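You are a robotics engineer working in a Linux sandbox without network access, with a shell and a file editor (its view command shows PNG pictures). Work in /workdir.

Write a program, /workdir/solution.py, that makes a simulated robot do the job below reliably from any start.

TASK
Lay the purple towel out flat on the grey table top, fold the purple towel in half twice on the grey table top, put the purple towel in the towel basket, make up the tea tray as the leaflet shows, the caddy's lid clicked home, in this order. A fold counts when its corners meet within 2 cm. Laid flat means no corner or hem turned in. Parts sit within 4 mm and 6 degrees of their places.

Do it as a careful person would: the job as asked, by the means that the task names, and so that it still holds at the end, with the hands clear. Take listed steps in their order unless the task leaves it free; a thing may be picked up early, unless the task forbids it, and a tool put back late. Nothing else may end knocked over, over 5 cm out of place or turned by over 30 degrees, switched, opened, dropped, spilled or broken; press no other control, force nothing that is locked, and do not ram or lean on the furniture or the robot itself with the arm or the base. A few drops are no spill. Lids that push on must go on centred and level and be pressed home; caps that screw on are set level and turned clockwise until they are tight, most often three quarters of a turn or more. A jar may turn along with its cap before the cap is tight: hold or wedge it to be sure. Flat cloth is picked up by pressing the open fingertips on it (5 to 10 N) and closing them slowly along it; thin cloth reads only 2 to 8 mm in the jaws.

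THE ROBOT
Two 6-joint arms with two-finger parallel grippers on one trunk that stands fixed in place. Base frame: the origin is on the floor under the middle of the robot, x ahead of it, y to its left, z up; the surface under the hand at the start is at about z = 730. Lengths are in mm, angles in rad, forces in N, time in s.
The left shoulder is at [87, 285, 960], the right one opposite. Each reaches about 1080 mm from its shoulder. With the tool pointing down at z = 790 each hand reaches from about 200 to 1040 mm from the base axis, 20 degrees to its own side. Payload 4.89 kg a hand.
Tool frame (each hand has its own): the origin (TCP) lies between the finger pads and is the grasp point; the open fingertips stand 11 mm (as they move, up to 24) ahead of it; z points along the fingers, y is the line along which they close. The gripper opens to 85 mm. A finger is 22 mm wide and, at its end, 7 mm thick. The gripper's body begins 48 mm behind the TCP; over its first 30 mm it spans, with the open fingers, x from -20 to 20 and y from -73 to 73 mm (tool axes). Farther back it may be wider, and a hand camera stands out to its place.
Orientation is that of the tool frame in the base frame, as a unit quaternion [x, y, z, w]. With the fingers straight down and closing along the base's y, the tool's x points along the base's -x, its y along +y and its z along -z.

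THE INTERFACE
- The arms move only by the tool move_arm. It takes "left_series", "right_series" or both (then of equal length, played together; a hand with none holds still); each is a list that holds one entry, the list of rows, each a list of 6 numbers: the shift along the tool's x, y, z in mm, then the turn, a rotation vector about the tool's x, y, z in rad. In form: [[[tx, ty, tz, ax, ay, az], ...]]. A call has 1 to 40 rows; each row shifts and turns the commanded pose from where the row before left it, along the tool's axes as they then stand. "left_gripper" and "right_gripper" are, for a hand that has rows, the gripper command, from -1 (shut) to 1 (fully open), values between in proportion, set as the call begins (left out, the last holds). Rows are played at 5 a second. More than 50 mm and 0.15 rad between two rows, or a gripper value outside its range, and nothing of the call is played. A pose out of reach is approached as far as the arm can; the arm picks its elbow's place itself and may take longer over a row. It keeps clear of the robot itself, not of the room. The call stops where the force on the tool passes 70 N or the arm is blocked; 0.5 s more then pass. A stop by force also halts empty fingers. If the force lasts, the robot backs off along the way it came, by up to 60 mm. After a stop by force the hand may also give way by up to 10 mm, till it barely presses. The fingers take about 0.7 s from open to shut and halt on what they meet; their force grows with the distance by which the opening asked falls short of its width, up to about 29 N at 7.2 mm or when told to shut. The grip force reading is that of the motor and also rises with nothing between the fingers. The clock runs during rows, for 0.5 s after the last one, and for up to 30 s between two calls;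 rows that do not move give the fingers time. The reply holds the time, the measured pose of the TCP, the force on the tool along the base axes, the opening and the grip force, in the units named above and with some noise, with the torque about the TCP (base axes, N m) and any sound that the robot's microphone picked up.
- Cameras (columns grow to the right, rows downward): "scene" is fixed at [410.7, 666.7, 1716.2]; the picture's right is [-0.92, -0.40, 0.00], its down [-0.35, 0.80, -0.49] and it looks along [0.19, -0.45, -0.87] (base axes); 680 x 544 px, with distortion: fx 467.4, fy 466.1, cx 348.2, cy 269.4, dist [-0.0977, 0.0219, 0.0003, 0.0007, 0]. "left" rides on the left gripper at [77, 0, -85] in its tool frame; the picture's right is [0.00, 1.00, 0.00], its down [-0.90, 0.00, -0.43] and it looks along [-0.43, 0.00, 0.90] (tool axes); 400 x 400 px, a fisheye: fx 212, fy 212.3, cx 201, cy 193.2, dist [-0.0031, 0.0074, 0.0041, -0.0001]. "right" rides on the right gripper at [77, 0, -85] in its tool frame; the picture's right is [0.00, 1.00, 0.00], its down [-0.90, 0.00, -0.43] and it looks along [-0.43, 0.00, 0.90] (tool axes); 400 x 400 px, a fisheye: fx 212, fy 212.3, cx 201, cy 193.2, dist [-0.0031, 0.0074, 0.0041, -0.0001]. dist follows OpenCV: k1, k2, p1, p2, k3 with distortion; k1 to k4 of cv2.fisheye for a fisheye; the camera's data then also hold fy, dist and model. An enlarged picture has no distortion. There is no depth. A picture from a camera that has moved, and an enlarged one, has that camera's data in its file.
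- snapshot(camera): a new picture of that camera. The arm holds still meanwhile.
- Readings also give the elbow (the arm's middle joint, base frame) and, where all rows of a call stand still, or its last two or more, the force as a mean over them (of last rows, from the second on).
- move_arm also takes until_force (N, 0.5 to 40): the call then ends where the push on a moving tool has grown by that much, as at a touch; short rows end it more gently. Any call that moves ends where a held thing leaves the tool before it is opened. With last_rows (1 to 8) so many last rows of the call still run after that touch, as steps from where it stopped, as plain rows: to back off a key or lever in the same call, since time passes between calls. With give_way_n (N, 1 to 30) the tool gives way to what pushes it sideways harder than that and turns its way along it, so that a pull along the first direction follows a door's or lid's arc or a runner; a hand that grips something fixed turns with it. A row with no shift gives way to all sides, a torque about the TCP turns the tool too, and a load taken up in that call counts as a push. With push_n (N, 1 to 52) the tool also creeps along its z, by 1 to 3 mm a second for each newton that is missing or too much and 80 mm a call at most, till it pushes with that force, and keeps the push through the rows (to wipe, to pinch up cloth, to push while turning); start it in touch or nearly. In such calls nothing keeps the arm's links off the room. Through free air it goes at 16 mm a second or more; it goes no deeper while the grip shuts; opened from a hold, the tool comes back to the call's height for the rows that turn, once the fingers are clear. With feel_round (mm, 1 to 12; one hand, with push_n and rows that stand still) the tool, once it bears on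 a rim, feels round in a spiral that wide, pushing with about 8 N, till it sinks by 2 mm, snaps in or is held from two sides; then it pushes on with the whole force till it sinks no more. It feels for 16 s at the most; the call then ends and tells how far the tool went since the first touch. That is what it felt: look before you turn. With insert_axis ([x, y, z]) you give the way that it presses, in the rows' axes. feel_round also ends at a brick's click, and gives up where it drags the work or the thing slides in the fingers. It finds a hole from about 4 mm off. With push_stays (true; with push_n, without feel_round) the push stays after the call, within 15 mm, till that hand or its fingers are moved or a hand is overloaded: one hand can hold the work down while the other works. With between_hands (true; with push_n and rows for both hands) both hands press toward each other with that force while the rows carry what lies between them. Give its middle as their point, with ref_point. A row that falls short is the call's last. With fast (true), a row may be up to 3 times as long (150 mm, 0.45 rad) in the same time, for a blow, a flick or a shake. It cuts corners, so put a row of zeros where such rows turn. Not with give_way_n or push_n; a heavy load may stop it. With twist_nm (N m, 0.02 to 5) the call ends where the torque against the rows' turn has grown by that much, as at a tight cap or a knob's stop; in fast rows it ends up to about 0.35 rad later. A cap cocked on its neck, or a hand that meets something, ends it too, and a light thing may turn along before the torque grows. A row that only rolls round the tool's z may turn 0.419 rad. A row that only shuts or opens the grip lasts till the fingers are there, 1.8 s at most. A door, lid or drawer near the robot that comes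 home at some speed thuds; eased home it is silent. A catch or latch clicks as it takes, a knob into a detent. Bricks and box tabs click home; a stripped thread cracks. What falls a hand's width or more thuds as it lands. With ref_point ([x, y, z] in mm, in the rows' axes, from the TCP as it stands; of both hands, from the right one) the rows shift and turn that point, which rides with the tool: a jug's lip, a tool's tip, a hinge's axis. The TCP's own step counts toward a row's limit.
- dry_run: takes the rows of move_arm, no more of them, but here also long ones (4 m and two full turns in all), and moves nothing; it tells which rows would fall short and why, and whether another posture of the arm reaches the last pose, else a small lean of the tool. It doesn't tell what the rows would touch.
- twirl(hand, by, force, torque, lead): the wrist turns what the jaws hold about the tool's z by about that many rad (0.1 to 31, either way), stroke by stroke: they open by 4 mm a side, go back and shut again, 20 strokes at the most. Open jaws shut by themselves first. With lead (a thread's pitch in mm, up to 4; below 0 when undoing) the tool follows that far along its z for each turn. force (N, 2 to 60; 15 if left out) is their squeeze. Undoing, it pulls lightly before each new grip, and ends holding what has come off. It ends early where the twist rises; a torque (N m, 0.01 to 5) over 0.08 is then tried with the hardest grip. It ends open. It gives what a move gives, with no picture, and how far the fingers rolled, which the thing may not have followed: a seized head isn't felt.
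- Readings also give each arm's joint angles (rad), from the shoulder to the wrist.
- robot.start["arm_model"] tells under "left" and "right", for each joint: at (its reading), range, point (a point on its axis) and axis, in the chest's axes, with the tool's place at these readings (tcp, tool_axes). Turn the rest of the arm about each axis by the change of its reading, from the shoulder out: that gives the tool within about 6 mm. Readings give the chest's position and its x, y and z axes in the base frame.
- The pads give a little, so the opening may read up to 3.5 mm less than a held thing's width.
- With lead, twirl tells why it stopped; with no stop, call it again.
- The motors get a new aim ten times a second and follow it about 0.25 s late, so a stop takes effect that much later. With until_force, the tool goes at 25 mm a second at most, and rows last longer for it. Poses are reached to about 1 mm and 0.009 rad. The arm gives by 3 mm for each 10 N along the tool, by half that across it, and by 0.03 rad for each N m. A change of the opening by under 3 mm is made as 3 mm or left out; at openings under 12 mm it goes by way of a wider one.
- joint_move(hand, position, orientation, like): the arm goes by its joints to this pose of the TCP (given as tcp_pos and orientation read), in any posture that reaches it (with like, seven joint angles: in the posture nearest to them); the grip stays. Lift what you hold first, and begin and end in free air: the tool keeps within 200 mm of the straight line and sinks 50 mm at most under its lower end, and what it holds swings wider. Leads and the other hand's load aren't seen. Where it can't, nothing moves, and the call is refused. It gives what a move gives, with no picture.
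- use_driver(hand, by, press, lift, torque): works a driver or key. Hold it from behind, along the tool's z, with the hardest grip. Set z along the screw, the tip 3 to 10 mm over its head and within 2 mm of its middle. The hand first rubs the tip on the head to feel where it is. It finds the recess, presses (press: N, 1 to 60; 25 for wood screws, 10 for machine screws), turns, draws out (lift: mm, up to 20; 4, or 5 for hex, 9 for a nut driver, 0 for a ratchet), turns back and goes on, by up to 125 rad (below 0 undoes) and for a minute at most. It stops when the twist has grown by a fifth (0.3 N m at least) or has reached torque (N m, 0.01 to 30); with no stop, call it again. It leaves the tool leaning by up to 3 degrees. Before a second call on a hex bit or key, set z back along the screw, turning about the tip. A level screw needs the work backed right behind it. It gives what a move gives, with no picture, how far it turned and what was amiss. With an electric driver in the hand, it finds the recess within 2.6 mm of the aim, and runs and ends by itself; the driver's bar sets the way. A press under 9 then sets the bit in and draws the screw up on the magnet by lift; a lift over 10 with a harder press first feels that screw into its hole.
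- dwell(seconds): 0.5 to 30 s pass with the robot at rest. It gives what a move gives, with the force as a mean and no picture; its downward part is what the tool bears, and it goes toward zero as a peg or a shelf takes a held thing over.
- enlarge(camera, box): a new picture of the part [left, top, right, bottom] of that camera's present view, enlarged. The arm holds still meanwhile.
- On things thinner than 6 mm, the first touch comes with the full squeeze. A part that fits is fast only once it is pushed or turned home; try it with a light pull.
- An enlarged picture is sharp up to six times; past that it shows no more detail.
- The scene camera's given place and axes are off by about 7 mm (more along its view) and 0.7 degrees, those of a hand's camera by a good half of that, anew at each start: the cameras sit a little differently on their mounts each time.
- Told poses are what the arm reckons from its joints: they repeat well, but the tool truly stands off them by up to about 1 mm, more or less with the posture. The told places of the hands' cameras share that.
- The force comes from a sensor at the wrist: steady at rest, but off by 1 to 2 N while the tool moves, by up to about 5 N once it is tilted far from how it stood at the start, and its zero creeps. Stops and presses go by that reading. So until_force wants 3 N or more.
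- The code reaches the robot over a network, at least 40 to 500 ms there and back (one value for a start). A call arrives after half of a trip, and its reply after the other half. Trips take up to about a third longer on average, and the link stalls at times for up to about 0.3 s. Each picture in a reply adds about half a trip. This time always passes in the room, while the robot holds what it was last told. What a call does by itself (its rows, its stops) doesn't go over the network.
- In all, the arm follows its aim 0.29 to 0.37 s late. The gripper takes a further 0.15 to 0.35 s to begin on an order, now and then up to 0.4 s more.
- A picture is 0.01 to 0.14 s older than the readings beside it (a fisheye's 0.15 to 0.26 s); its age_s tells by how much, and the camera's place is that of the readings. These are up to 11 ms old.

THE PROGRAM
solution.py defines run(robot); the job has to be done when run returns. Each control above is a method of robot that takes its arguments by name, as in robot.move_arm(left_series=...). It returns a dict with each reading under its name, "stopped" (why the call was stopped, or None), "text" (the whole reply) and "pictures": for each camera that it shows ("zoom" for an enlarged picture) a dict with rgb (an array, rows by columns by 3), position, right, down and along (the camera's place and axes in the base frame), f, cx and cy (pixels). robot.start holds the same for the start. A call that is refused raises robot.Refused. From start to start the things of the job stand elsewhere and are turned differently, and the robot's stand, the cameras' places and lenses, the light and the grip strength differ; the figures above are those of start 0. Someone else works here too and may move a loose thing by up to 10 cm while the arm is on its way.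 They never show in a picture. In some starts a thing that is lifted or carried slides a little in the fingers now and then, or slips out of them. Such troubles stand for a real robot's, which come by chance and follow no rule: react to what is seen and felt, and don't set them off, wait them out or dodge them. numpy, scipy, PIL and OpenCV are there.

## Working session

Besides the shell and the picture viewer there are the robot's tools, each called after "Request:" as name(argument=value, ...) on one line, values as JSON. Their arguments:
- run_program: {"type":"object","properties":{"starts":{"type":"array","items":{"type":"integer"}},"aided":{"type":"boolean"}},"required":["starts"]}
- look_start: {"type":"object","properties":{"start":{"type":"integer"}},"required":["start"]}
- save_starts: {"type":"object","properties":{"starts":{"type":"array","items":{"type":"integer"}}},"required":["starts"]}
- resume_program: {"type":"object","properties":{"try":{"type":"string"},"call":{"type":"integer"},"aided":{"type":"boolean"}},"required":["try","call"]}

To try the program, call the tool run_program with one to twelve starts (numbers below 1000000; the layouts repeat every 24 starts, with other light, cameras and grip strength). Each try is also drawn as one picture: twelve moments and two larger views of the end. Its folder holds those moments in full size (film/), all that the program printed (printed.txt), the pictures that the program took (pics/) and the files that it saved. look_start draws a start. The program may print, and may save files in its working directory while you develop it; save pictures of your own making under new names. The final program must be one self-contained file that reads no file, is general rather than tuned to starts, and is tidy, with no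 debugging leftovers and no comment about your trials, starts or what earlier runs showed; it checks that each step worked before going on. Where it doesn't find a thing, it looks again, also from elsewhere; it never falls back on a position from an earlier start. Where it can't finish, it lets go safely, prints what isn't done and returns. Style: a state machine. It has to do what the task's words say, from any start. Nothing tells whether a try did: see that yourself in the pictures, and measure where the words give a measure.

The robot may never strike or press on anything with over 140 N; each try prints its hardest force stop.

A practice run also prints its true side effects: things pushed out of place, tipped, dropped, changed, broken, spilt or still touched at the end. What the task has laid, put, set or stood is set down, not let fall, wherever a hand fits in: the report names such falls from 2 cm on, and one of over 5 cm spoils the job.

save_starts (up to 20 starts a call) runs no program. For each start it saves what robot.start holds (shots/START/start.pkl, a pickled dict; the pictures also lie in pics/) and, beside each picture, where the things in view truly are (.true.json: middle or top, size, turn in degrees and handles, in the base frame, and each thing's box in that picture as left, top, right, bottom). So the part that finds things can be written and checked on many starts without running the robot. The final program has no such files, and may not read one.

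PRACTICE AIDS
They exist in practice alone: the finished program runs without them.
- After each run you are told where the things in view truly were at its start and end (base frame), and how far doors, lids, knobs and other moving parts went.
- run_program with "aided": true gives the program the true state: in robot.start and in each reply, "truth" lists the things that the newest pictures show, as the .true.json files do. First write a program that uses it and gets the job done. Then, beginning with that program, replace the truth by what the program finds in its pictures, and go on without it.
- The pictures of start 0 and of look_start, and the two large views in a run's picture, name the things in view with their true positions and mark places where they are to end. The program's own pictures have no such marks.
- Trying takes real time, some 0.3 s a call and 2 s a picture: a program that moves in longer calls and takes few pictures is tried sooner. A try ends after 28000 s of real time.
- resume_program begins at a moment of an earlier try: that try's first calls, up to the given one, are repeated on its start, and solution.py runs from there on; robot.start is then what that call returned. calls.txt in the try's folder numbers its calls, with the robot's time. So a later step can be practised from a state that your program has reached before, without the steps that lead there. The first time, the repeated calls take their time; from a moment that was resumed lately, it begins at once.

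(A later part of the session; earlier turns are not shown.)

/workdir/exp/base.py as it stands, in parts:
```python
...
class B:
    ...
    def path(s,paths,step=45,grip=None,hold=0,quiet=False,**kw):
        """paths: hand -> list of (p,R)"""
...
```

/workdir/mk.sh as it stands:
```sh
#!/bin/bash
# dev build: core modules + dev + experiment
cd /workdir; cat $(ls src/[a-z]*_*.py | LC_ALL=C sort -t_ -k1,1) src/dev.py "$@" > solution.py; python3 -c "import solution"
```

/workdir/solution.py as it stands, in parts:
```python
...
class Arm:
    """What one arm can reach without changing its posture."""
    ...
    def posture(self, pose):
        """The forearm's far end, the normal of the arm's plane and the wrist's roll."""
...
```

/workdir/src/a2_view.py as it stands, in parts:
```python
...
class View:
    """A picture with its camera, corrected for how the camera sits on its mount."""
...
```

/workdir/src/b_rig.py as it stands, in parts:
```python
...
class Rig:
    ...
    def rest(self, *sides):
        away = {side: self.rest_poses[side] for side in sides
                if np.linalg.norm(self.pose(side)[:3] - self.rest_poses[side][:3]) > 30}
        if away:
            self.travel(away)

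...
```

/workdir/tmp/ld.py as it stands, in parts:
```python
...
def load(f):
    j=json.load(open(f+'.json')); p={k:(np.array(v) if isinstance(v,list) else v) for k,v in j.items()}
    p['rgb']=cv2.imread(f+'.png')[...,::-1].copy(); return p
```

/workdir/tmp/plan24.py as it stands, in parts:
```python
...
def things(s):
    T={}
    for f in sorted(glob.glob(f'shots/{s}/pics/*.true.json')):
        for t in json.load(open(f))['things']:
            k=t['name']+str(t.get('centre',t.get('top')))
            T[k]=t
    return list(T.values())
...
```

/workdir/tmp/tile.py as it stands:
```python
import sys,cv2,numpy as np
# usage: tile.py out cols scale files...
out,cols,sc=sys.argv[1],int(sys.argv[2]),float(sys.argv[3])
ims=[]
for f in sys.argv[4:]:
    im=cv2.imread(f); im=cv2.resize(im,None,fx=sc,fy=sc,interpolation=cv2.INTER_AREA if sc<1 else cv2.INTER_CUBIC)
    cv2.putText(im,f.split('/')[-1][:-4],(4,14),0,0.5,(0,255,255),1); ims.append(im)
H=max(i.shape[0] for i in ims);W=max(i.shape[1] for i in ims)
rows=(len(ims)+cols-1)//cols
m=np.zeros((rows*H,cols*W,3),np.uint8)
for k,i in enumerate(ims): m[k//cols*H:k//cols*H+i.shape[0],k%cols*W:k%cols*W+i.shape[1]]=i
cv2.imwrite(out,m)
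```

```bash
cd /workdir; cat src/b_rig.py src/dev.py exp/data1.py
```

```text
# -------------------------------------------------------------------- robot

class Arm:
    """What one arm can reach without changing its posture."""

    ROLL_LIMIT = 166.0

    def __init__(self, side, start):
        model = start["arm_model"][side]
        point, axis = np.array(model["point"]), np.array(model["axis"])
        across = axis[1]

        def in_plane(vector):
            return np.linalg.norm(vector - across * (vector @ across))

        self.base = point[0] + start["chest position"]
        self.offset = (point[5] - point[0]) @ across
        self.span = in_plane(point[3] - point[1]) + in_plane(point[4] - point[3])
        self.wrist_link = abs((point[6] - point[5]) @ axis[5])
        self.hand_length = abs((model["tcp"] - point[5]) @ axis[6])
        self.wall_y = -640.0

    def posture(self, pose):
        """The forearm's far end, the normal of the arm's plane and the wrist's roll."""
        axes = tool_axes(pose)
        wrist = pose[:3] - self.hand_length * axes[:, 2] - self.base
        sine = np.clip(self.offset / np.hypot(*wrist[:2]), -1, 1)
        across = at_height(heading(bearing(wrist) - np.degrees(np.arcsin(sine)) + 90), 0.0)
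        outward = unit(np.cross(axes[:, 2], across))
        roll = np.degrees(np.arctan2(-axes[:, 1] @ outward, -axes[:, 0] @ outward))
        return wrist - self.wrist_link * outward - self.offset * across, across, roll

    def reaches(self, pose, spare=10.0):
        forearm, across, roll = self.posture(pose)
        return bool(280 < np.linalg.norm(forearm) < self.span - spare
                    and abs(roll) < self.ROLL_LIMIT
                    and abs(tool_axes(pose)[:, 2] @ across) < 0.85
                    and self.base[1] + forearm[1] - 75 > self.wall_y)

    def unwound(self, pose):
        """The same pose, its yaw counted the way the wrist gets there."""
        _, across, roll = self.posture(pose)
        natural = bearing(across) - 90 + roll
        pose = np.array(pose, float)
        pose[3] = natural + wrap(pose[3] - natural)
        return pose


class Rig:
    """Moves, grips and pictures, in poses of the base frame."""

    SAFE_Z = 885.0
    VIEW_BIAS = 5.0

    def __init__(self, robot):
        self.robot = robot
        self.reading = robot.start
        self.arms = {side: Arm(side, robot.start) for side in SIDES}
        self.lenses = {side: robot.start["pictures"][side] for side in SIDES}
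        self.mounts = {side: np.zeros(6) for side in SIDES}
        self.greys = {side: None for side in SIDES}
        self.rest_poses = {"left": np.array([370.0, 520, 1020, 0, 0, 0]),
                           "right": np.array([370.0, -380, 1020, 0, 0, 0])}
        self.camera_axes = {side: tool_axes(self.pose(side)).T @ View(self.lenses[side]).axes
                            for side in SIDES}

    def pose(self, side):
        axes = Rotation.from_quat(self.reading[side + "_orientation"]).as_matrix()
        return self.arms[side].unwound(pose_from(self.reading[side + "_tcp_pos"], axes))

    def width(self, side):
        return self.reading[side + "_grip_width"]

    def force(self, side):
        return np.array(self.reading[side + "_contact_force"])

    def move(self, paths, speed=220.0, grip=None, wait=0, **options):
        """Lead each hand through its poses, in step. True if a touch ended the move."""
        tracks = {side: [self.pose(side)] for side in paths}
        for goals in zip(*paths.values()):
            legs = {side: self.arms[side].unwound(goal) - tracks[side][-1]
                    for side, goal in zip(paths, goals)}
            count = max(max(np.linalg.norm(leg[:3]) * 5 / speed,
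                            (abs(leg[3]) + np.linalg.norm(leg[4:])) / 8, 1)
                        for leg in legs.values())
            count = int(np.ceil(count))
            for side, leg in legs.items():
                origin = tracks[side][-1]
                tracks[side] += [origin + leg * (i + 1) / count for i in range(count)]
        series = {side: self._rows(track) + [[0.0] * 6] * wait for side, track in tracks.items()}
        for first in range(0, len(next(iter(series.values()))), 40):
            call = dict(options)
            for side, rows in series.items():
                call[side + "_series"] = [rows[first:first + 40]]
                if grip is not None:
                    call[side + "_gripper"] = float(np.clip(2 * grip / FULL_OPEN - 1, -1, 1))
            self.reading = self.robot.move_arm(**call)
            stopped = self.reading["stopped"]
            if stopped and "until_force" in options and "as was asked" in stopped:
                return True
            if stopped:
                raise Trouble(stopped)
        for side, track in tracks.items():
            if "push_n" not in options and np.linalg.norm(self.pose(side)[:3] - track[-1][:3]) > 25:
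                raise Trouble(f"the {side} hand fell short of its goal")
        return False

    @staticmethod
    def _rows(track):
        rows = []
        for here, there in zip(track, track[1:]):
            axes = tool_axes(here)
            turn = Rotation.from_matrix(axes.T @ tool_axes(there)).as_rotvec()
            rows.append([float(v) for v in (*(axes.T @ (there[:3] - here[:3])), *turn)])
        return rows

    def go(self, side, *poses, **options):
        return self.move({side: list(poses)}, **options)

    def grip(self, sides, width, wait=3, **options):
        self.move({side: [] for side in sides}, grip=width, wait=wait, **options)

    def settle(self, side, pose):
        """Take out what is left between the hand and a pose close by."""
        for _ in range(2):
            error = self.pose(side) - self.arms[side].unwound(pose)
            if np.linalg.norm(error[:3]) < 0.35 and np.abs(error[3:]).max() < 0.25:
                break
            self.go(side, pose, wait=1)

    def travel(self, goals, **options):
        """Take empty hands to poses, passing over everything on the table."""
        paths = {}
        for side, goal in goals.items():
            here = self.pose(side)
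            paths[side] = [with_height(here, max(here[2], self.SAFE_Z)),
                           with_height(goal, max(goal[2], self.SAFE_Z)), goal]
        self.move(paths, **options)

    def rest(self, *sides):
        away = {side: self.rest_poses[side] for side in sides
                if np.linalg.norm(self.pose(side)[:3] - self.rest_poses[side][:3]) > 30}
        if away:
            self.travel(away)

    def make_way(self, side, *poses):
        """Send the other hand to its rest if it is near where this one is going."""
        other = self.pose(OTHER[side])
        sign = 1 if side == "left" else -1
        if min(sign * (pose[1] - other[1]) for pose in (self.pose(side), *poses)) < 420:
            self.rest(OTHER[side])

    def view_pose(self, side, target, height, offset=(0.0, 0.0)):
        """A pose whose camera looks on a point from as nearly above as the arm allows."""
        arm = self.arms[side]
        inward = np.sign(self.rest_poses[side][1] * 0.5 - target[1])
        steps = [(back, aside) for back in range(0, 440, 30) for aside in range(0, 330, 40)]
        for back, aside in sorted(steps, key=lambda step: np.hypot(*step)):
            aside *= inward
            camera = np.array([target[0] - back + offset[0], target[1] + aside + offset[1],
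                               TABLE_Z + height])
            lean, roll = np.degrees(np.arctan2(target[:2] - camera[:2], height))
            pose = np.array([*camera, 0, lean - self.VIEW_BIAS, roll / 2])
            pose = shifted(pose, -tool_axes(pose) @ CAMERA_ON_TOOL)
            if arm.reaches(pose):
                return pose
        raise Trouble("no place to look from")

    def picture(self, side, target, radius):
        """An enlarged picture of what lies within a radius of a point."""
        pose = self.pose(side)
        axes = tool_axes(pose)
        lens = View(self.lenses[side])
        lens.position, lens.axes = pose[:3] + axes @ CAMERA_ON_TOOL, axes @ self.camera_axes[side]
        middle = lens.project(target)
        size = lens.rgb.shape[0]
        half = lens.focal[0] * np.arctan(radius / np.linalg.norm(target - lens.position))
        half = int(np.clip(half, size / 12, size / 3))
        left, top = (int(v) for v in np.clip(middle - half, 0, size - 2 * half))
        reply = self.robot.enlarge(camera=side, box=[left, top, left + 2 * half, top + 2 * half])
        self.reading = reply
        return View(reply["pictures"]["zoom"], self.mounts[side], self.greys[side])

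    def look(self, side, target, radius, height, offset=(0.0, 0.0)):
        target = at_height(target, TABLE_Z + 15)
        pose = self.view_pose(side, target, height, offset)
        self.make_way(side, pose)
        self.travel({side: pose}, grip=FULL_OPEN, wait=2)
        return self.picture(side, target, radius)


# ======================= DEV ONLY =======================
import json, os, pickle, time, sys
def start_no():
    try: return int(os.getcwd().split('start')[-1])
    except Exception: return 0
LOG=open('log.txt','a') if 'runs' in os.getcwd() else sys.stdout
def log(*a):
    np.set_printoptions(precision=1,suppress=True,linewidth=200)
    print(*a,file=LOG,flush=True)
class Spy:
    """wraps robot: logs calls, keeps truth"""
    def __init__(s,robot):
        s.robot=robot; s.start=robot.start; s.Refused=robot.Refused; s.truth={}; s.n=0; s.note(robot.start); s.t0=time.time()
    def note(s,r):
        L=r.get('truth') or []
        for n in {t['name'] for t in L}:
            new=[t for t in L if t['name']==n]
            if n=='celadon cup' and len(new)==1 and n in s.truth:
                old=sorted(s.truth[n],key=lambda t:distance(t['centre'],new[0]['centre']))
                if len(old)==2: new=new+old[1:]
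                elif distance(old[0]['centre'],new[0]['centre'])>50: new=new+old
            s.truth[n]=new
    def __getattr__(s,name):
        f=getattr(s.robot,name)
        def g(**k):
            r=f(**k); s.n+=1; s.note(r); s.last=r
            if name=='move_arm':
                for h in SIDES:
                    if h+'_series' in k:
                        p=pose_from(r[h+'_tcp_pos'],Rotation.from_quat(r[h+'_orientation']).as_matrix())
                        log(f"   #{s.n} {r['clock']} {h[0]} {np.round(p,1).tolist()} F{r[h+'_contact_force']} w{r[h+'_grip_width']} g{r[h+'_grip_force']} j{r[h+'_joint angles'][6]*57.3:.0f}",{a:b for a,b in k.items() if not a.endswith(('series','gripper'))} or '',(r['stopped'] or '')[:90],[l[:200] for l in r['text'].split('\n') if not l.startswith(('left','right','chest','clock','stopped'))] or '')
            else: log(f'   #{s.n} {name} {k}')
            return r
        return g
def keep(name,view,**extra):
    with open(name+'.pkl','wb') as f: pickle.dump(dict(picture={k:v for k,v in view.picture.items() if k!='rgb'},png=cv2.imencode('.png',view.rgb)[1],**extra),f)
def run(robot):
    spy=Spy(robot); rig=Rig(spy)
    rig.rest('right')
    for i,(side,x,y) in enumerate([('left',590,600),('left',900,600),('left',900,310),('left',590,310),('left',590,20),('left',900,20),('right',900,-270),('right',590,-270),('right',590,-560),('right',900,-560)]):
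        v=rig.look(side,np.array([x,y]),210,420); keep(f'survey{i}',v,side=side,target=(x,y))
    T=dict(spy.truth); pickle.dump(T,open('truth.pkl','wb'))
    tab=T['grey table top'][0]['top']; rig.arms['right'].wall_y=tab[1]-670-70
    n=0; cal={'left':0,'right':0}
    L=[t for k in T for t in T[k] if 'foot_top_z' in t and k not in('leaflet',) and t['centre'][1]<tab[1]+670]
    for t in sorted(L,key=lambda t:-t['centre'][1]):
        c=np.array(t['centre']); side='left' if c[1]>0 else 'right'; arm=rig.arms[side]
        if t['size'][0]>200:
            v=rig.look(side,c,170,300); keep(f'close{n}',v,side=side,truth=[u for u in spy.last['truth']],name_=t['name']); n+=1; continue
        rng=np.random.default_rng(n+start_no()); ok=None
        for lean in (0,15,25,35,45):
            for yaw in rng.permutation(np.arange(-150,151,15)):
                g=tip_pose([c[0],c[1],750],50,yaw,lean)
                if arm.reaches(g) and arm.reaches(backed_off(g,110)): ok=g; break
            if ok is not None: break
        if ok is None: log('unreachable',t); continue
        hov=backed_off(ok,115); rig.make_way(side,hov); rig.travel({side:hov},grip=85,wait=3)
        v=rig.picture(side,c,100 if t['name']=='clay teapot' else 60); keep(f'close{n}',v,side=side,truth=spy.last['truth'],name_=t['name']); n+=1
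        if not cal[side] and np.hypot(*(c[:2]-arm.base[:2]))<780 and t['size'][0]<70 and c[1]>tab[1]-470:
            cal[side]=1
            for k,(yaw,dx,dy,z) in enumerate([(0,0,0,875),(0,60,70,875),(90,60,-70,875),(150,0,0,875),(-90,0,0,875),(-90,30,0,1060),(90,30,0,1060)]):
                p=np.array([*(c[:2]+turned([dx,dy],yaw)),z,yaw+bearing(c-arm.base)*0,0,0])
                if not arm.reaches(p): log('skip cal',k); continue
                rig.make_way(side,p); rig.travel({side:p},wait=3)
                v=rig.picture(side,c,55); keep(f'cal{side}{k}',v,side=side,truth=spy.last['truth'],name_=t['name'],centre=c)
    log('real',time.time()-spy.t0)
```

```bash
cd /workdir; python3 - <<'E'
s=open('src/b_rig.py').read()
s=s.replace("""        self.reading = reply
        return View(reply""","""        return View(reply""")
open('src/b_rig.py','w').write(s)
E
./mk.sh exp/data1.py; cat tmp/ld.py tmp/plan24.py; cat exp/base.py
```

```text
import sys; sys.path.insert(0,'/workdir/exp')
from base import *
def load(f):
    j=json.load(open(f+'.json')); p={k:(np.array(v) if isinstance(v,list) else v) for k,v in j.items()}
    p['rgb']=cv2.imread(f+'.png')[...,::-1].copy(); return p
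import json,glob,cv2,numpy as np
def things(s):
    T={}
    for f in sorted(glob.glob(f'shots/{s}/pics/*.true.json')):
        for t in json.load(open(f))['things']:
            k=t['name']+str(t.get('centre',t.get('top')))
            T[k]=t
    return list(T.values())
if __name__=='__main__':
  ims=[]
  S=0.3
  for s in range(24):
    im=np.full((int(900*S),int(1600*S),3),255,np.uint8)
    P=lambda x,y:(int((850-y)*S),int((1300-x)*S))
    for t in things(s):
        c=t.get('centre',t.get('top')); n=t['name']
        if 'towel'==n[-5:]:
            cv2.polylines(im,[np.array([P(*k[:2]) for k in t['corners']])],True,(200,0,150),2); continue
        if 'size' not in t or n.startswith('chaki'): continue
        a=np.radians(t['yaw']); R=np.array([[np.cos(a),-np.sin(a)],[np.sin(a),np.cos(a)]]); sz=np.array(t['size'][:2])/2
        pts=[R@(sz*np.array(q))+c[:2] for q in ((1,1),(1,-1),(-1,-1),(-1,1))]
        col={'lacquer tea tray':(0,0,200),'towel basket':(0,160,200),'celadon cup':(80,160,80),'clay teapot':(40,70,160),'wrapped sweet':(0,200,200)}.get(n,(90,90,90))
        if sz[0]==sz[1] and sz[0]<50 or 'cup' in n:
            cv2.circle(im,P(*c[:2]),int(sz[0]*S),col,-1); cv2.putText(im,{'tea strainer':'s','clay teapot lid':'p','copper caddy':'C','inner caddy lid':'i','outer caddy lid':'o'}.get(n,''),tuple(np.array(P(*c[:2]))+[-4,4]),0,.4,(255,255,255),1)
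        else: cv2.polylines(im,[np.array([P(*k) for k in pts])],True,col,2)
        if n=='lacquer tea tray': cv2.circle(im,P(*(R@[-45,22]+c[:2])),8,col,1); cv2.circle(im,P(*(R@[-62,-60]+c[:2])),3,col,-1)
        if s==0 or 'leaf' in n or 'card' in n: print(s,n,c,t['size'],t['yaw'])
    for sg in (1,-1): cv2.circle(im,P(60,420*sg),int(920*S),(200,200,200),1)
    cv2.putText(im,str(s),(5,20),0,.7,(0,0,0),2); ims.append(im)
  cv2.imwrite('tmp/a.png',np.vstack([np.hstack(ims[i:i+4]) for i in range(0,24,4)]))
import numpy as np, time, cv2, pickle, json
from scipy.spatial.transform import Rotation as Rot

DOWN = np.array([[-1.,0,0],[0,1,0],[0,0,-1]])
def Rz(a): return Rot.from_rotvec([0,0,a]).as_matrix()
def Ry(a): return Rot.from_rotvec([0,a,0]).as_matrix()
def Rx(a): return Rot.from_rotvec([a,0,0]).as_matrix()
def tool(yaw=0,lean=0,roll=0): return Rz(np.radians(yaw))@Ry(-np.radians(lean))@Rx(np.radians(roll))@DOWN
def camrot(p): return np.array([p['right'],p['down'],p['along']]).T
def project(p,X):
    c=(np.asarray(X,float)-p['position'])@camrot(p)
    x,y,z=c[...,0],c[...,1],c[...,2]
    m=p.get('model')
    if m=='fisheye':
        r=np.hypot(x,y)+1e-9; t=np.arctan2(r,z); k=p['dist']
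        s=t*(1+k[0]*t**2+k[1]*t**4+k[2]*t**6+k[3]*t**8)/r
        u,v=x*s,y*s
    else:
        u,v=x/z,y/z
        if m:
            k=p['dist']; r2=u*u+v*v; g=1+k[0]*r2+k[1]*r2*r2+k[4]*r2**3
            u,v=u*g+2*k[2]*u*v+k[3]*(r2+2*u*u),v*g+k[2]*(r2+2*v*v)+2*k[3]*u*v
    return np.stack([p['f']*u+p['cx'],p.get('fy',p['f'])*v+p['cy']],-1)

class B:
    def __init__(s,robot):
        s.r=robot; s.last=robot.start; s.truth={}
        s.pose={h:s.meas(h) for h in ('left','right')}
        s.note(robot.start); s.n=0
    def meas(s,h): return np.array(s.last[h+'_tcp_pos']), Rot.from_quat(s.last[h+'_orientation']).as_matrix()
    def note(s,r):
        for t in r.get('truth',[]) or []:
            k=t['name']
            s.truth[k]=t
    def rows(s,h,p,R,n):
        p0,R0=s.pose[h]; rv=Rot.from_matrix(R0.T@R).as_rotvec(); rows=[]
        for i in range(n):
            Ri=R0@Rot.from_rotvec(rv*i/n).as_matrix()
            rows.append([float(v) for v in list(Ri.T@(p-p0)/n)+list(rv/n)])
        s.pose[h]=(p,R)
        return rows
    def path(s,paths,step=45,grip=None,hold=0,quiet=False,**kw):
        """paths: hand -> list of (p,R)"""
        ser={h:[] for h in paths}
        for i in range(len(next(iter(paths.values())))):
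            n=1; T={}
            for h in paths:
                p,R=paths[h][i]; p0,R0=s.pose[h]
                p=p0 if p is None else np.array(p,float); R=R0 if R is None else R
                T[h]=(p,R)
                n=max(n,int(np.ceil(np.linalg.norm(p-p0)/step)),int(np.ceil(Rot.from_matrix(R0.T@R).magnitude()/0.14)))
            for h in paths: ser[h]+=s.rows(h,*T[h],n)
        for h in paths: ser[h]+=[[0]*6]*hold
        N=len(next(iter(ser.values())))
        for a in range(0,N,40):
            k={h+'_series':[ser[h][a:a+40]] for h in paths}
            if grip is not None:
                for h in paths: k[h+'_gripper']=float(grip/42.5-1)
            t=time.time()
            r=s.r.move_arm(**k,**kw); s.last=r; s.note(r)
            if not quiet:
              for h in paths:
                print(f"[{r['clock']} {time.time()-t:.1f}s] {h} aim {np.round(s.pose[h][0],1)} at {r[h+'_tcp_pos']} F {r[h+'_contact_force']} w {r[h+'_grip_width']} gf {r[h+'_grip_force']} stop {(r['stopped'] or '-')[:70]}",[l[:160] for l in r["text"].split("\n") if not l.startswith(("left","right","chest","clock","stopped"))] or "")
            if a+40>=N and not (r['stopped'] or 'push_n' in kw):
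                for h in paths:
                    if np.linalg.norm(s.meas(h)[0]-s.pose[h][0])>4 and np.linalg.norm(r[h+'_contact_force'])<5:
                        print('SHORT',h); s.pose[h]=s.meas(h)
            if r['stopped'] or 'push_n' in kw:
                for h in paths: s.pose[h]=s.meas(h)
                break
        return r
    def go(s,h,p=None,R=None,**kw): return s.path({h:[(p,R)]},**kw)
    def snap(s,c):
        r=s.r.snapshot(camera=c); s.note(r); return r['pictures'][c]
    def zoom(s,c,box):
        r=s.r.enlarge(camera=c,box=[int(v) for v in box]); s.note(r); return r['pictures']['zoom']
    def zoom_at(s,c,pic,X,rad):
        X=np.array(X,float); u=project(pic,X); w=max(30,rad/np.linalg.norm(X-pic['position'])*pic['f'])
        H,W=pic['rgb'].shape[:2]
        return s.zoom(c,[max(0,u[0]-w),max(0,u[1]-w),min(W,u[0]+w),min(H,u[1]+w)])
    def cam_to(s,h,C,R,**kw):
        return s.go(h,np.array(C,float)-R@np.array([77,0,-85.]),R,**kw)

def ortho(p,x0,x1,y0,y1,z,res=1.0):
    """top view: image up = +x, image left = +y"""
    xs=np.arange(x1,x0,-res); ys=np.arange(y1,y0,-res)
    X,Y=np.meshgrid(xs,ys,indexing='ij')
    u=project(p,np.stack([X,Y,np.full_like(X,z)],-1)).astype(np.float32)
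    return cv2.remap(p['rgb'],u[...,0],u[...,1],cv2.INTER_LINEAR)
def save(name,im): cv2.imwrite(name,im[...,::-1])
def ahead(w): return np.interp(w,[0,20,40,60,85],[24,23.5,21.5,18,11])
def pinch(b,h,xy,yaw,w=40,F=7,steps=None,z0=745):
    R=tool(yaw)
    b.go(h,[xy[0],xy[1],830],R,grip=w,quiet=True)
    b.go(h,[xy[0],xy[1],z0+ahead(w)+5],R,quiet=True)
    b.go(h,[xy[0],xy[1],728+ahead(w)-3],R,step=5,until_force=4)
    b.path({h:[]} and {h:[(None,None)]},hold=2,push_n=F)
    for g in (steps or [0]):
        b.path({h:[(None,None)]},hold=3,push_n=F,grip=g)
def towel(b,label=''):
    p=b.snap('scene'); t=b.truth['purple towel']; k=np.array(t['own_corners'])
    print(label,'TOWEL',{a:v for a,v in t.items() if a not in('name','box','corners')},'sides',np.round(np.linalg.norm(k-np.roll(k,1,0),axis=1)))
    return p,k
def top(b,h='left',c=None,name='top.png',H=1130,r=200):
    t=b.truth['purple towel']; c=np.array(t['centre'] if c is None else c)
    o='right' if h=='left' else 'left'; sg=1 if h=='left' else -1
    R=tool(0,-10)
    b.path({o:[([600,c[1]-sg*380,1000],DOWN)],h:[(np.array([c[0],c[1],H])-R@np.array([77,0,-85.]),R)]},hold=1,quiet=True,grip=85)
    p=b.snap(h); z=b.zoom_at(h,p,[c[0],c[1],735],r)
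    t=b.truth['purple towel']
    im=ortho(z,c[0]-r,c[0]+r,c[1]-r,c[1]+r,735,0.7)
    for k in t['own_corners']: cv2.circle(im,(int((c[1]+r-k[1])/.7),int((c[0]+r-k[0])/.7)),5,(255,255,0),1)
    save(name,im); k=np.array(t['own_corners'])
    print('TOWEL',{a:v for a,v in t.items() if a not in('name','box','corners')},'sides',np.round(np.linalg.norm(k-np.roll(k,1,0),axis=1)))
    return k
def unit(v): v=np.array(v,float); return v/np.linalg.norm(v)
def pinch2(b,T,w=40,F=7,steps=(0,),z=736):
    """T: hand->(xy,R)"""
    P=lambda zz:{h:[(np.array([xy[0],xy[1],zz])-R[:,2]*ahead(w),R)] for h,(xy,R) in T.items()}
    b.path(P(830),grip=w,quiet=True)
    b.path(P(z+3),quiet=True)
    N={h:[(None,None)] for h in T}
    b.path(N,hold=4,push_n=F)
    for g in steps: b.path(N,hold=3,push_n=F,grip=g)
def closeups(b,h,pts,H=900,rad=45):
    for k in pts:
        b.cam_to(h,[k[0]-40,k[1],H],tool(0,-10),quiet=True,hold=1)
        p=b.snap(h); b.zoom_at(h,p,k,rad)
def edge_pinch(b,h,P,out,w=40,ins=14,thick=8,F=8,stages=(28,16,0),tilts=None,stay=True,yaw=None):
    """P on the hem, out = unit vector out of the cloth. outer finger on the table"""
    a=np.degrees(np.arctan2(out[1],out[0]))-90 if yaw is None else yaw
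    if yaw is None: a=(a+90)%180-90
    R0=tool(a); o3=np.array([out[0],out[1],0]); ax=np.cross([0,0,1],o3)  # turning about ax lowers the outer finger
    def pose(wi,t,c):
        R=Rot.from_rotvec(ax*np.radians(t)).as_matrix()@R0
        tip=np.array([c[0],c[1],730+(wi/2+7)*np.sin(np.radians(t))])
        return tip-R[:,2]*ahead(wi),R
    W=[w]+list(stages)
    if tilts is None: tilts=[np.degrees(np.arcsin(min(.35,thick/(x+7)))) for x in W]
    c=np.array(P[:2])-ins*np.array(out)
    p,R=pose(w,tilts[0],c)
    b.go(h,p+[0,0,70],R,grip=w,quiet=True); b.go(h,p+[0,0,4],R,quiet=True)
    b.go(h,hold=4,push_n=F)
    for i in range(1,len(W)):
        c1=c-(np.array(out)*(W[i-1]-max(W[i],8))/2 if stay else 0)
        p0,_=pose(W[i-1],tilts[i-1],c); p1,R1=pose(W[i],tilts[i],c1); c=c1
        d=p1-p0; d[2]=0
        r=b.path({h:[(b.pose[h][0]+d,R1)]},step=max(.1,np.linalg.norm(d)/2.9),hold=1,push_n=F,grip=W[i]); print('   moment',r[h+'_moment'])
def gaps(b,label=''):
    b.snap('right'); k=np.array(b.truth['purple towel']['own_corners']); d=k[:,None,:2]-k[None,:,:2]
    print(label,'corners',k.astype(int).tolist(),'max gap',round(np.linalg.norm(d,axis=2).max(),1))
```

Request:
run_program(starts=[24], aided=true)

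```text
start 24: the program crashed; ended at 37 s after 19 calls; force stops 0; side effects: none; picture: runs/025_start24/film.png
truly, at the start (base frame, mm): purple towel middle [640.0, 118.0, 750.0], its own corners [[547.0, 155.0, 733.0], [594.0, 54.0, 733.0], [617.0, -7.0, 737.0], [751.0, 234.0, 737.0]], 33% lying open; grey table top top [808.0, 120.0, 730.0], turned -90.0 degrees; chaki basket top [744.0, -138.0, 734.0], turned -80.0 degrees; lacquer tea tray middle [549.0, 460.0, 740.0], turned -88.0 degrees; clay teapot middle [832.0, 549.0, 762.0], turned -153.0 degrees; tea strainer middle [750.0, 355.0, 749.0], turned 81.0 degrees; clay teapot lid middle [857.0, 325.0, 744.0], turned 142.0 degrees; copper caddy middle [562.0, -104.0, 762.0], turned 134.0 degrees; inner caddy lid middle [529.0, -214.0, 739.0], turned -130.0 degrees; celadon cup middle [875.0, 202.0, 758.0], turned 117.0 degrees; celadon cup middle [608.0, 270.0, 758.0], turned -65.0 degrees; wrapped sweet middle [497.0, 12.0, 738.0], turned -25.0 degrees; outer caddy lid middle [499.0, -420.0, 745.0], turned -76.0 degrees; towel basket middle [744.0, -138.0, 744.0], turned -80.0 degrees
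truly, at the end (base frame, mm): purple towel middle [640.0, 118.0, 750.0], its own corners [[547.0, 155.0, 733.0], [594.0, 54.0, 733.0], [617.0, -7.0, 737.0], [751.0, 234.0, 737.0]], 33% lying open; grey table top top [808.0, 120.0, 730.0], turned -90.0 degrees; chaki basket top [744.0, -138.0, 734.0], turned -80.0 degrees; lacquer tea tray middle [549.0, 460.0, 740.0], turned -88.0 degrees; clay teapot middle [832.0, 549.0, 762.0], turned -153.0 degrees; tea strainer middle [750.0, 355.0, 749.0], turned 81.0 degrees; clay teapot lid middle [857.0, 325.0, 744.0], turned 142.0 degrees; copper caddy middle [562.0, -104.0, 762.0], turned 134.0 degrees; inner caddy lid middle [529.0, -214.0, 739.0], turned -130.0 degrees; celadon cup middle [875.0, 202.0, 758.0], turned 117.0 degrees; celadon cup middle [608.0, 270.0, 758.0], turned -65.0 degrees; wrapped sweet middle [497.0, 12.0, 738.0], turned -25.0 degrees; outer caddy lid middle [499.0, -420.0, 745.0], turned -76.0 degrees
Traceback (most recent call last):
  File "solution.py", line 383, in run
    v=rig.look(side,np.array([x,y]),210,420); keep(f'survey{i}',v,side=side,target=(x,y))
  File "solution.py", line 339, in look
    self.travel({side: pose}, grip=FULL_OPEN, wait=2)
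    ~~~~~~~~~~~^^^^^^^^^^^^^^^^^^^^^^^^^^^^^^^^^^^^^^
  File "solution.py", line 290, in travel
    self.move(paths, **options)
    ~~~~~~~~~^^^^^^^^^^^^^^^^^^
  File "solution.py", line 254, in move
    raise Trouble(stopped)
<run_path>.Trouble: stopped in row 8 (right hand): the arm was blocked (forearm on something outside); the commanded pose is now the measured one
```

```bash
cd /workdir; cat runs/025_start24/log.txt; python3 tmp/tile.py tmp/a.png 4 0.8 runs/025_start24/pics/*zoom*.png; ls runs/025_start24 runs/025_start24/pics
```

```text
   #1 2.8 r [370.1, -379.3, 1019.4, -0.0, 0.1, 0.1] F[0.2, 0.1, -0.3] w85.2 g0.1 j-18   
   #2 5.9 l [658.3, 600.4, 1058.8, 0.1, -5.0, 0.2] F[-0.2, -0.4, 0.0] w85.2 g0.1 j-28   
   #3 enlarge {'camera': 'left', 'box': [98, 16, 300, 218]}
   #4 9.1 l [897.4, 600.0, 1074.9, 0.2, 7.3, -0.2] F[0.3, 0.0, 0.1] w85.2 g0.2 j-22   
   #5 enlarge {'camera': 'left', 'box': [102, 18, 300, 216]}
   #6 12.5 l [895.6, 310.1, 1075.3, -0.2, 6.9, 0.0] F[0.3, 0.6, -0.1] w85.2 g0.0 j-2   
   #7 enlarge {'camera': 'left', 'box': [101, 20, 299, 218]}
   #8 15.6 l [659.5, 310.0, 1057.6, 0.3, -4.8, -0.1] F[0.0, 0.1, 0.2] w85.2 g0.1 j-2   
   #9 enlarge {'camera': 'left', 'box': [100, 15, 302, 217]}
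   #10 19.0 l [657.5, 19.7, 1058.2, -0.2, -5.2, 0.2] F[0.2, 0.8, 0.2] w85.2 g0.1 j22   
   #11 enlarge {'camera': 'left', 'box': [99, 17, 301, 219]}
   #12 22.2 l [871.8, 93.0, 1082.1, 0.0, 11.0, -5.4] F[0.3, -0.5, 0.3] w85.2 g0.2 j13   
   #13 enlarge {'camera': 'left', 'box': [84, 22, 276, 214]}
   #14 26.9 l [370.9, 520.5, 1019.3, -0.1, 0.0, -0.1] F[0.2, -0.3, -0.2] w85.2 g0.2 j-42   
   #15 31.2 r [896.7, -270.4, 1075.7, -0.1, 7.0, -0.1] F[0.0, 0.4, 0.2] w85.2 g0.0 j1   
   #16 enlarge {'camera': 'right', 'box': [102, 20, 300, 218]}
   #17 34.4 r [659.0, -270.5, 1057.7, 0.1, -4.7, 0.1] F[-0.1, 0.0, 0.1] w85.2 g0.1 j1   
   #18 enlarge {'camera': 'right', 'box': [99, 15, 301, 217]}
   #19 36.8 r [638.9, -462.7, 1064.2, 0.1, -1.5, -4.5] F[0.1, 0.4, -0.1] w85.2 g0.0 j-16  stopped in row 8 (right hand): the arm was blocked (forearm on something outside); the com ['the right forearm leant on something, up to 40 N', 'stops so far: 1']
runs/025_start24:
calls.txt
film
film.png
log.txt
pics
printed.txt
solution.py
survey0.pkl
survey1.pkl
survey2.pkl
survey3.pkl
survey4.pkl
survey5.pkl
survey6.pkl
survey7.pkl

runs/025_start24/pics:
000_left.json
000_left.png
000_right.json
000_right.png
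000_scene.json
000_scene.png
004_zoom.json
004_zoom.png
006_zoom.json
006_zoom.png
009_zoom.json
009_zoom.png
011_zoom.json
011_zoom.png
014_zoom.json
014_zoom.png
016_zoom.json
016_zoom.png
020_zoom.json
020_zoom.png
023_zoom.json
023_zoom.png
```

View /workdir/runs/025_start24/film.png

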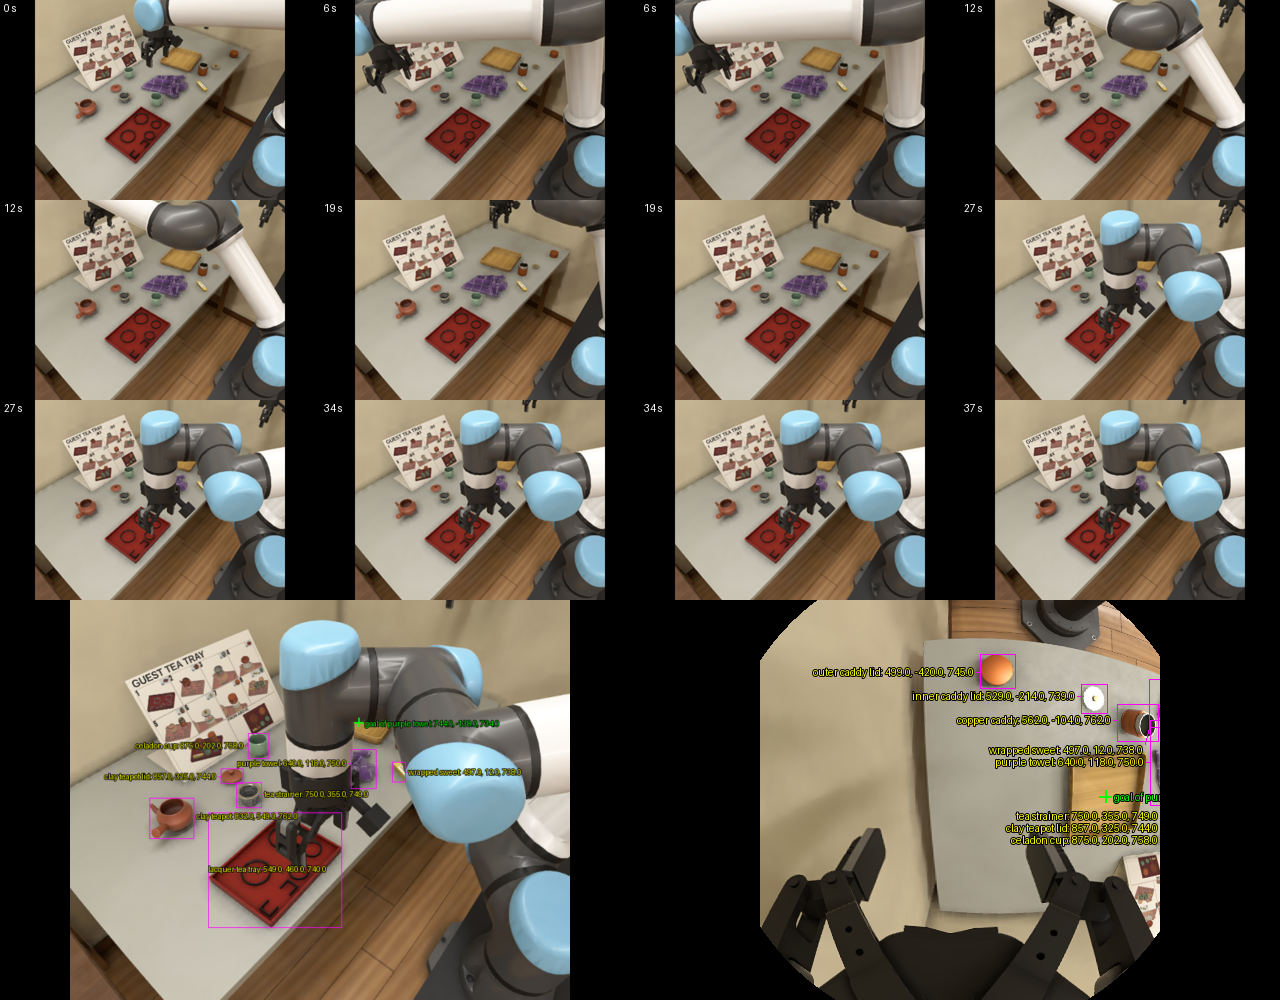

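```bash
cd /workdir; tail -3 runs/025_start24/calls.txt; python3 - <<'E'
import pickle,numpy as np
np.set_printoptions(precision=1,suppress=True)
import solution as S
st=pickle.load(open('shots/24/start.pkl','rb'))
m=st['arm_model']['right']
for p,a in zip(m['point'],m['axis']): print(np.array(p)+st['chest position'],np.round(a,2))
print(st['right_elbow'],st['right_tcp_pos'])
arm=S.Arm('right',st)
for pose in ([638.9,-462.7,1064.2,0.1,-1.5,-4.5],[659.0, -270.5, 1057.7, 0.1, -4.7, 0.1]):
    f,ac,r=arm.posture(np.array(pose)); print(f+arm.base,ac,r,arm.offset)
import json,glob
for s in (0,24):
  for f in glob.glob(f'shots/{s}/pics/*scene.true.json'):
    print([ (t['name'],t.get('top',t.get('centre')),t.get('size')) for t in json.load(open(f))['things'] if 'table' in t['name'] or 'wall' in t['name']])
E
```

```text
17 34.4 s move_arm
18 34.6 s enlarge
19 36.8 s move_arm
[  60.  -419.9  959.9] [0. 0. 1.]
[  11.1 -290.8  959.9] [-0.3  0.9  0. ]
[  11.1 -290.8  959.9] [0. 0. 0.]
[ 145.6 -380.  1374.3] [-0.3  0.9  0. ]
[ 504.3 -244.2 1293.3] [ 0.3 -0.9  0. ]
[ 459.3 -125.4 1293.3] [-0.9 -0.3 -0. ]
[ 552.9  -90.  1193.4] [ 0.  0. -1.]
[146.0, -379.9, 1374.0] [553.2, -90.1, 1051.5]
[ 513.  -546.  1305.8] [0.3 1.  0. ] 15.648112822155541 134.02427
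[ 582.5 -407.3 1307.1] [-0.  1.  0.] -1.275431914041822 134.02427
[('grey table top', [808.0, 120.0, 730.0], [1340.0, 740.0])]
[('grey table top', [808.0, 120.0, 730.0], [1340.0, 740.0])]
```

View /workdir/tmp/a.png

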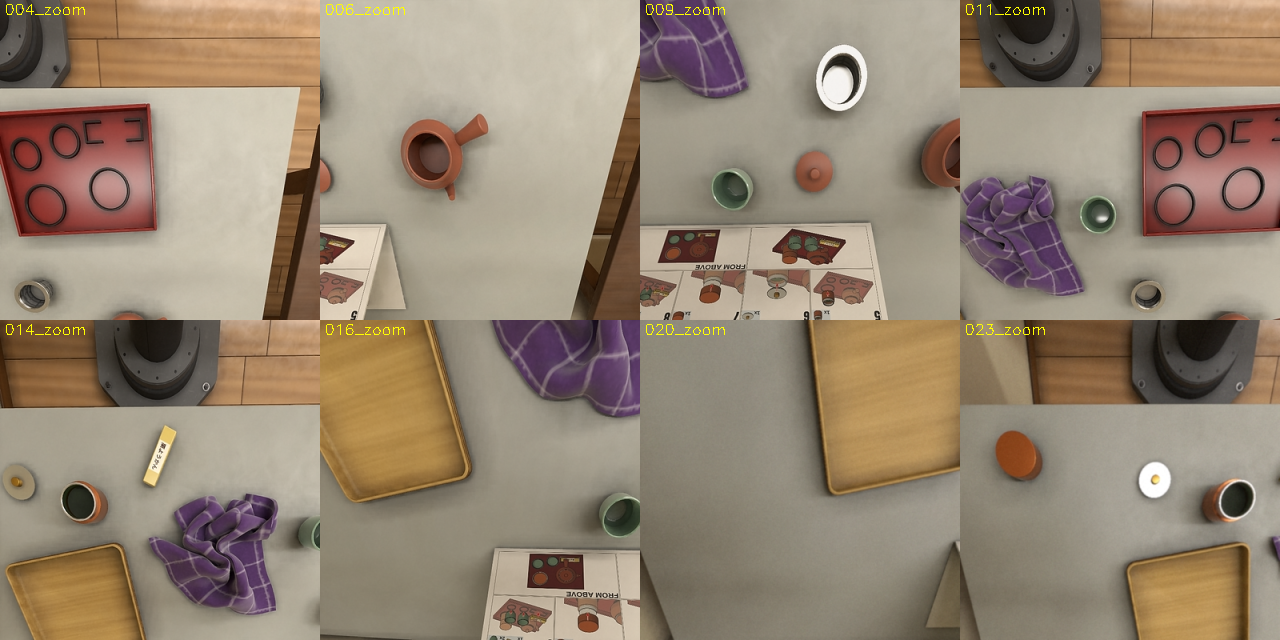

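```bash
cd /workdir; python3 - <<'E'
s=open('src/b_rig.py').read()
s=s.replace("self.wall_y = -640.0","self.right_limit = -520.0")
s=s.replace("self.base[1] + forearm[1] - 75 > self.wall_y","self.base[1] + forearm[1] > self.right_limit")
open('src/b_rig.py','w').write(s)
s=open('exp/data1.py').read()
s=s.replace("""    rig.rest('right')
""","""    rig.rest('right')
    tab=spy.truth['grey table top'][0]['top']; rig.arms['right'].right_limit=tab[1]-670+25
""").replace("""    tab=T['grey table top'][0]['top']; rig.arms['right'].wall_y=tab[1]-670-70
""","")
s=s.replace("('right',900,-270),('right',590,-270),('right',590,-560),('right',900,-560)","('right',900,-270),('right',590,-270),('right',590,tab[1]-540),('right',900,tab[1]-540)")
open('exp/data1.py','w').write(s)
E
./mk.sh exp/data1.py; python3 - <<'E'
import sys; sys.path.insert(0,'/workdir/tmp')
import os; os.chdir('/workdir')
from plan24 import things
for s in range(24):
    T=things(s); tab=[t for t in T if 'table' in t['name']][0]['top']
    L=[(t['name'][:9],int(t['centre'][0]-tab[0]+370),int(t['centre'][1]-tab[1])) for t in T if 'centre' in t and 'leaf' not in t['name']]
    L.sort(key=lambda a:a[2]); print(s,tab,L[:2],L[-1:],max(L,key=lambda a:a[1]))
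E
```

```text
0 [808.0, 120.0, 730.0] [('outer cad', 61, -540), ('inner cad', 91, -334)] [('clay teap', 394, 429)] ('celadon c', 437, 82)
1 [858.0, -80.0, 730.0] [('towel bas', 276, -380), ('outer cad', 73, -364)] [('lacquer t', 147, 435)] ('clay teap', 438, 365)
2 [808.0, -80.0, 730.0] [('inner cad', 63, -526), ('outer cad', 33, -428)] [('clay teap', 397, 405)] ('wrapped s', 448, -117)
3 [908.0, 70.0, 730.0] [('inner cad', 149, -596), ('towel bas', 262, -334)] [('clay teap', 329, 362)] ('wrapped s', 398, -162)
4 [908.0, 20.0, 730.0] [('outer cad', 118, -363), ('copper ca', 83, -189)] [('clay teap', 387, 482)] ('clay teap', 441, 233)
5 [858.0, 120.0, 730.0] [('inner cad', 167, -547), ('outer cad', 41, -486)] [('clay teap', 371, 518)] ('clay teap', 475, 214)
6 [808.0, -30.0, 730.0] [('outer cad', 172, -546), ('towel bas', 324, -350)] [('clay teap', 504, 392)] ('clay teap', 504, 392)
7 [908.0, -80.0, 730.0] [('outer cad', 145, -546), ('towel bas', 360, -357)] [('clay teap', 453, 441)] ('clay teap', 453, 441)
8 [908.0, 20.0, 730.0] [('outer cad', 97, -434), ('towel bas', 271, -401)] [('clay teap', 376, 460)] ('wrapped s', 435, -120)Traceback (most recent call last):
  File "<stdin>", line 5, in <module>
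IndexError: list index out of range
```

Request:
run_program(starts=[24], aided=true)

```text
start 24: the program ran to its end; ended at 177 s after 75 calls; force stops 0; side effects: none; picture: runs/026_start24/film.png
truly, at the start (base frame, mm): purple towel middle [640.0, 118.0, 750.0], its own corners [[547.0, 155.0, 733.0], [594.0, 54.0, 733.0], [617.0, -7.0, 737.0], [751.0, 234.0, 737.0]], 33% lying open; grey table top top [808.0, 120.0, 730.0], turned -90.0 degrees; chaki basket top [744.0, -138.0, 734.0], turned -80.0 degrees; lacquer tea tray middle [549.0, 460.0, 740.0], turned -88.0 degrees; clay teapot middle [832.0, 549.0, 762.0], turned -153.0 degrees; tea strainer middle [750.0, 355.0, 749.0], turned 81.0 degrees; clay teapot lid middle [857.0, 325.0, 744.0], turned 142.0 degrees; copper caddy middle [562.0, -104.0, 762.0], turned 134.0 degrees; inner caddy lid middle [529.0, -214.0, 739.0], turned -130.0 degrees; celadon cup middle [875.0, 202.0, 758.0], turned 117.0 degrees; celadon cup middle [608.0, 270.0, 758.0], turned -65.0 degrees; wrapped sweet middle [497.0, 12.0, 738.0], turned -25.0 degrees; outer caddy lid middle [499.0, -420.0, 745.0], turned -76.0 degrees; towel basket middle [744.0, -138.0, 744.0], turned -80.0 degrees
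truly, at the end (base frame, mm): purple towel middle [640.0, 118.0, 750.0], its own corners [[547.0, 155.0, 733.0], [594.0, 54.0, 733.0], [617.0, -7.0, 737.0], [751.0, 234.0, 737.0]], 33% lying open; grey table top top [808.0, 120.0, 730.0], turned -90.0 degrees; chaki basket top [744.0, -138.0, 734.0], turned -80.0 degrees; lacquer tea tray middle [549.0, 460.0, 740.0], turned -88.0 degrees; clay teapot middle [832.0, 549.0, 762.0], turned -153.0 degrees; tea strainer middle [750.0, 355.0, 749.0], turned 81.0 degrees; clay teapot lid middle [857.0, 325.0, 744.0], turned 142.0 degrees; copper caddy middle [562.0, -104.0, 762.0], turned 134.0 degrees; inner caddy lid middle [529.0, -214.0, 739.0], turned -130.0 degrees; celadon cup middle [875.0, 202.0, 758.0], turned 117.0 degrees; celadon cup middle [608.0, 270.0, 758.0], turned -65.0 degrees; wrapped sweet middle [497.0, 12.0, 738.0], turned -25.0 degrees; outer caddy lid middle [499.0, -420.0, 745.0], turned -76.0 degrees; towel basket middle [744.0, -138.0, 744.0], turned -80.0 degrees
```

```bash
cd /workdir; python3 - <<'E'
s=open('exp/data1.py').read()
s=s.replace("""    tab=spy.truth['grey table top'][0]['top']; rig.arms['right'].right_limit=tab[1]-670+25
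""","")
s=s.replace("('right',590,tab[1]-540),('right',900,tab[1]-540)]):","""('right',590,None),('right',900,None)]):
        if 'grey table top' in spy.truth: tab=spy.truth['grey table top'][0]['top']; rig.arms['right'].right_limit=tab[1]-670+25
        if y is None: y=tab[1]-540""")
open('exp/data1.py','w').write(s)
E
./mk.sh exp/data1.py; cat exp/data1.py | head -12; grep -c . runs/026_start24/log.txt; tail -1 runs/026_start24/log.txt; grep -v '#' runs/026_start24/log.txt
```

```text
def run(robot):
    spy=Spy(robot); rig=Rig(spy)
    rig.rest('right')
    for i,(side,x,y) in enumerate([('left',590,600),('left',900,600),('left',900,310),('left',590,310),('left',590,20),('left',900,20),('right',900,-270),('right',590,-270),('right',590,None),('right',900,None)]):
        if 'grey table top' in spy.truth: tab=spy.truth['grey table top'][0]['top']; rig.arms['right'].right_limit=tab[1]-670+25
        if y is None: y=tab[1]-540
        v=rig.look(side,np.array([x,y]),210,420); keep(f'survey{i}',v,side=side,target=(x,y))
    T=dict(spy.truth); pickle.dump(T,open('truth.pkl','wb'))
    n=0; cal={'left':0,'right':0}
    L=[t for k in T for t in T[k] if 'foot_top_z' in t and k not in('leaflet',) and t['centre'][1]<tab[1]+670]
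    for t in sorted(L,key=lambda t:-t['centre'][1]):
        c=np.array(t['centre']); side='left' if c[1]>0 else 'right'; arm=rig.arms[side]
76
real 212.1639232635498
real 212.1639232635498
```

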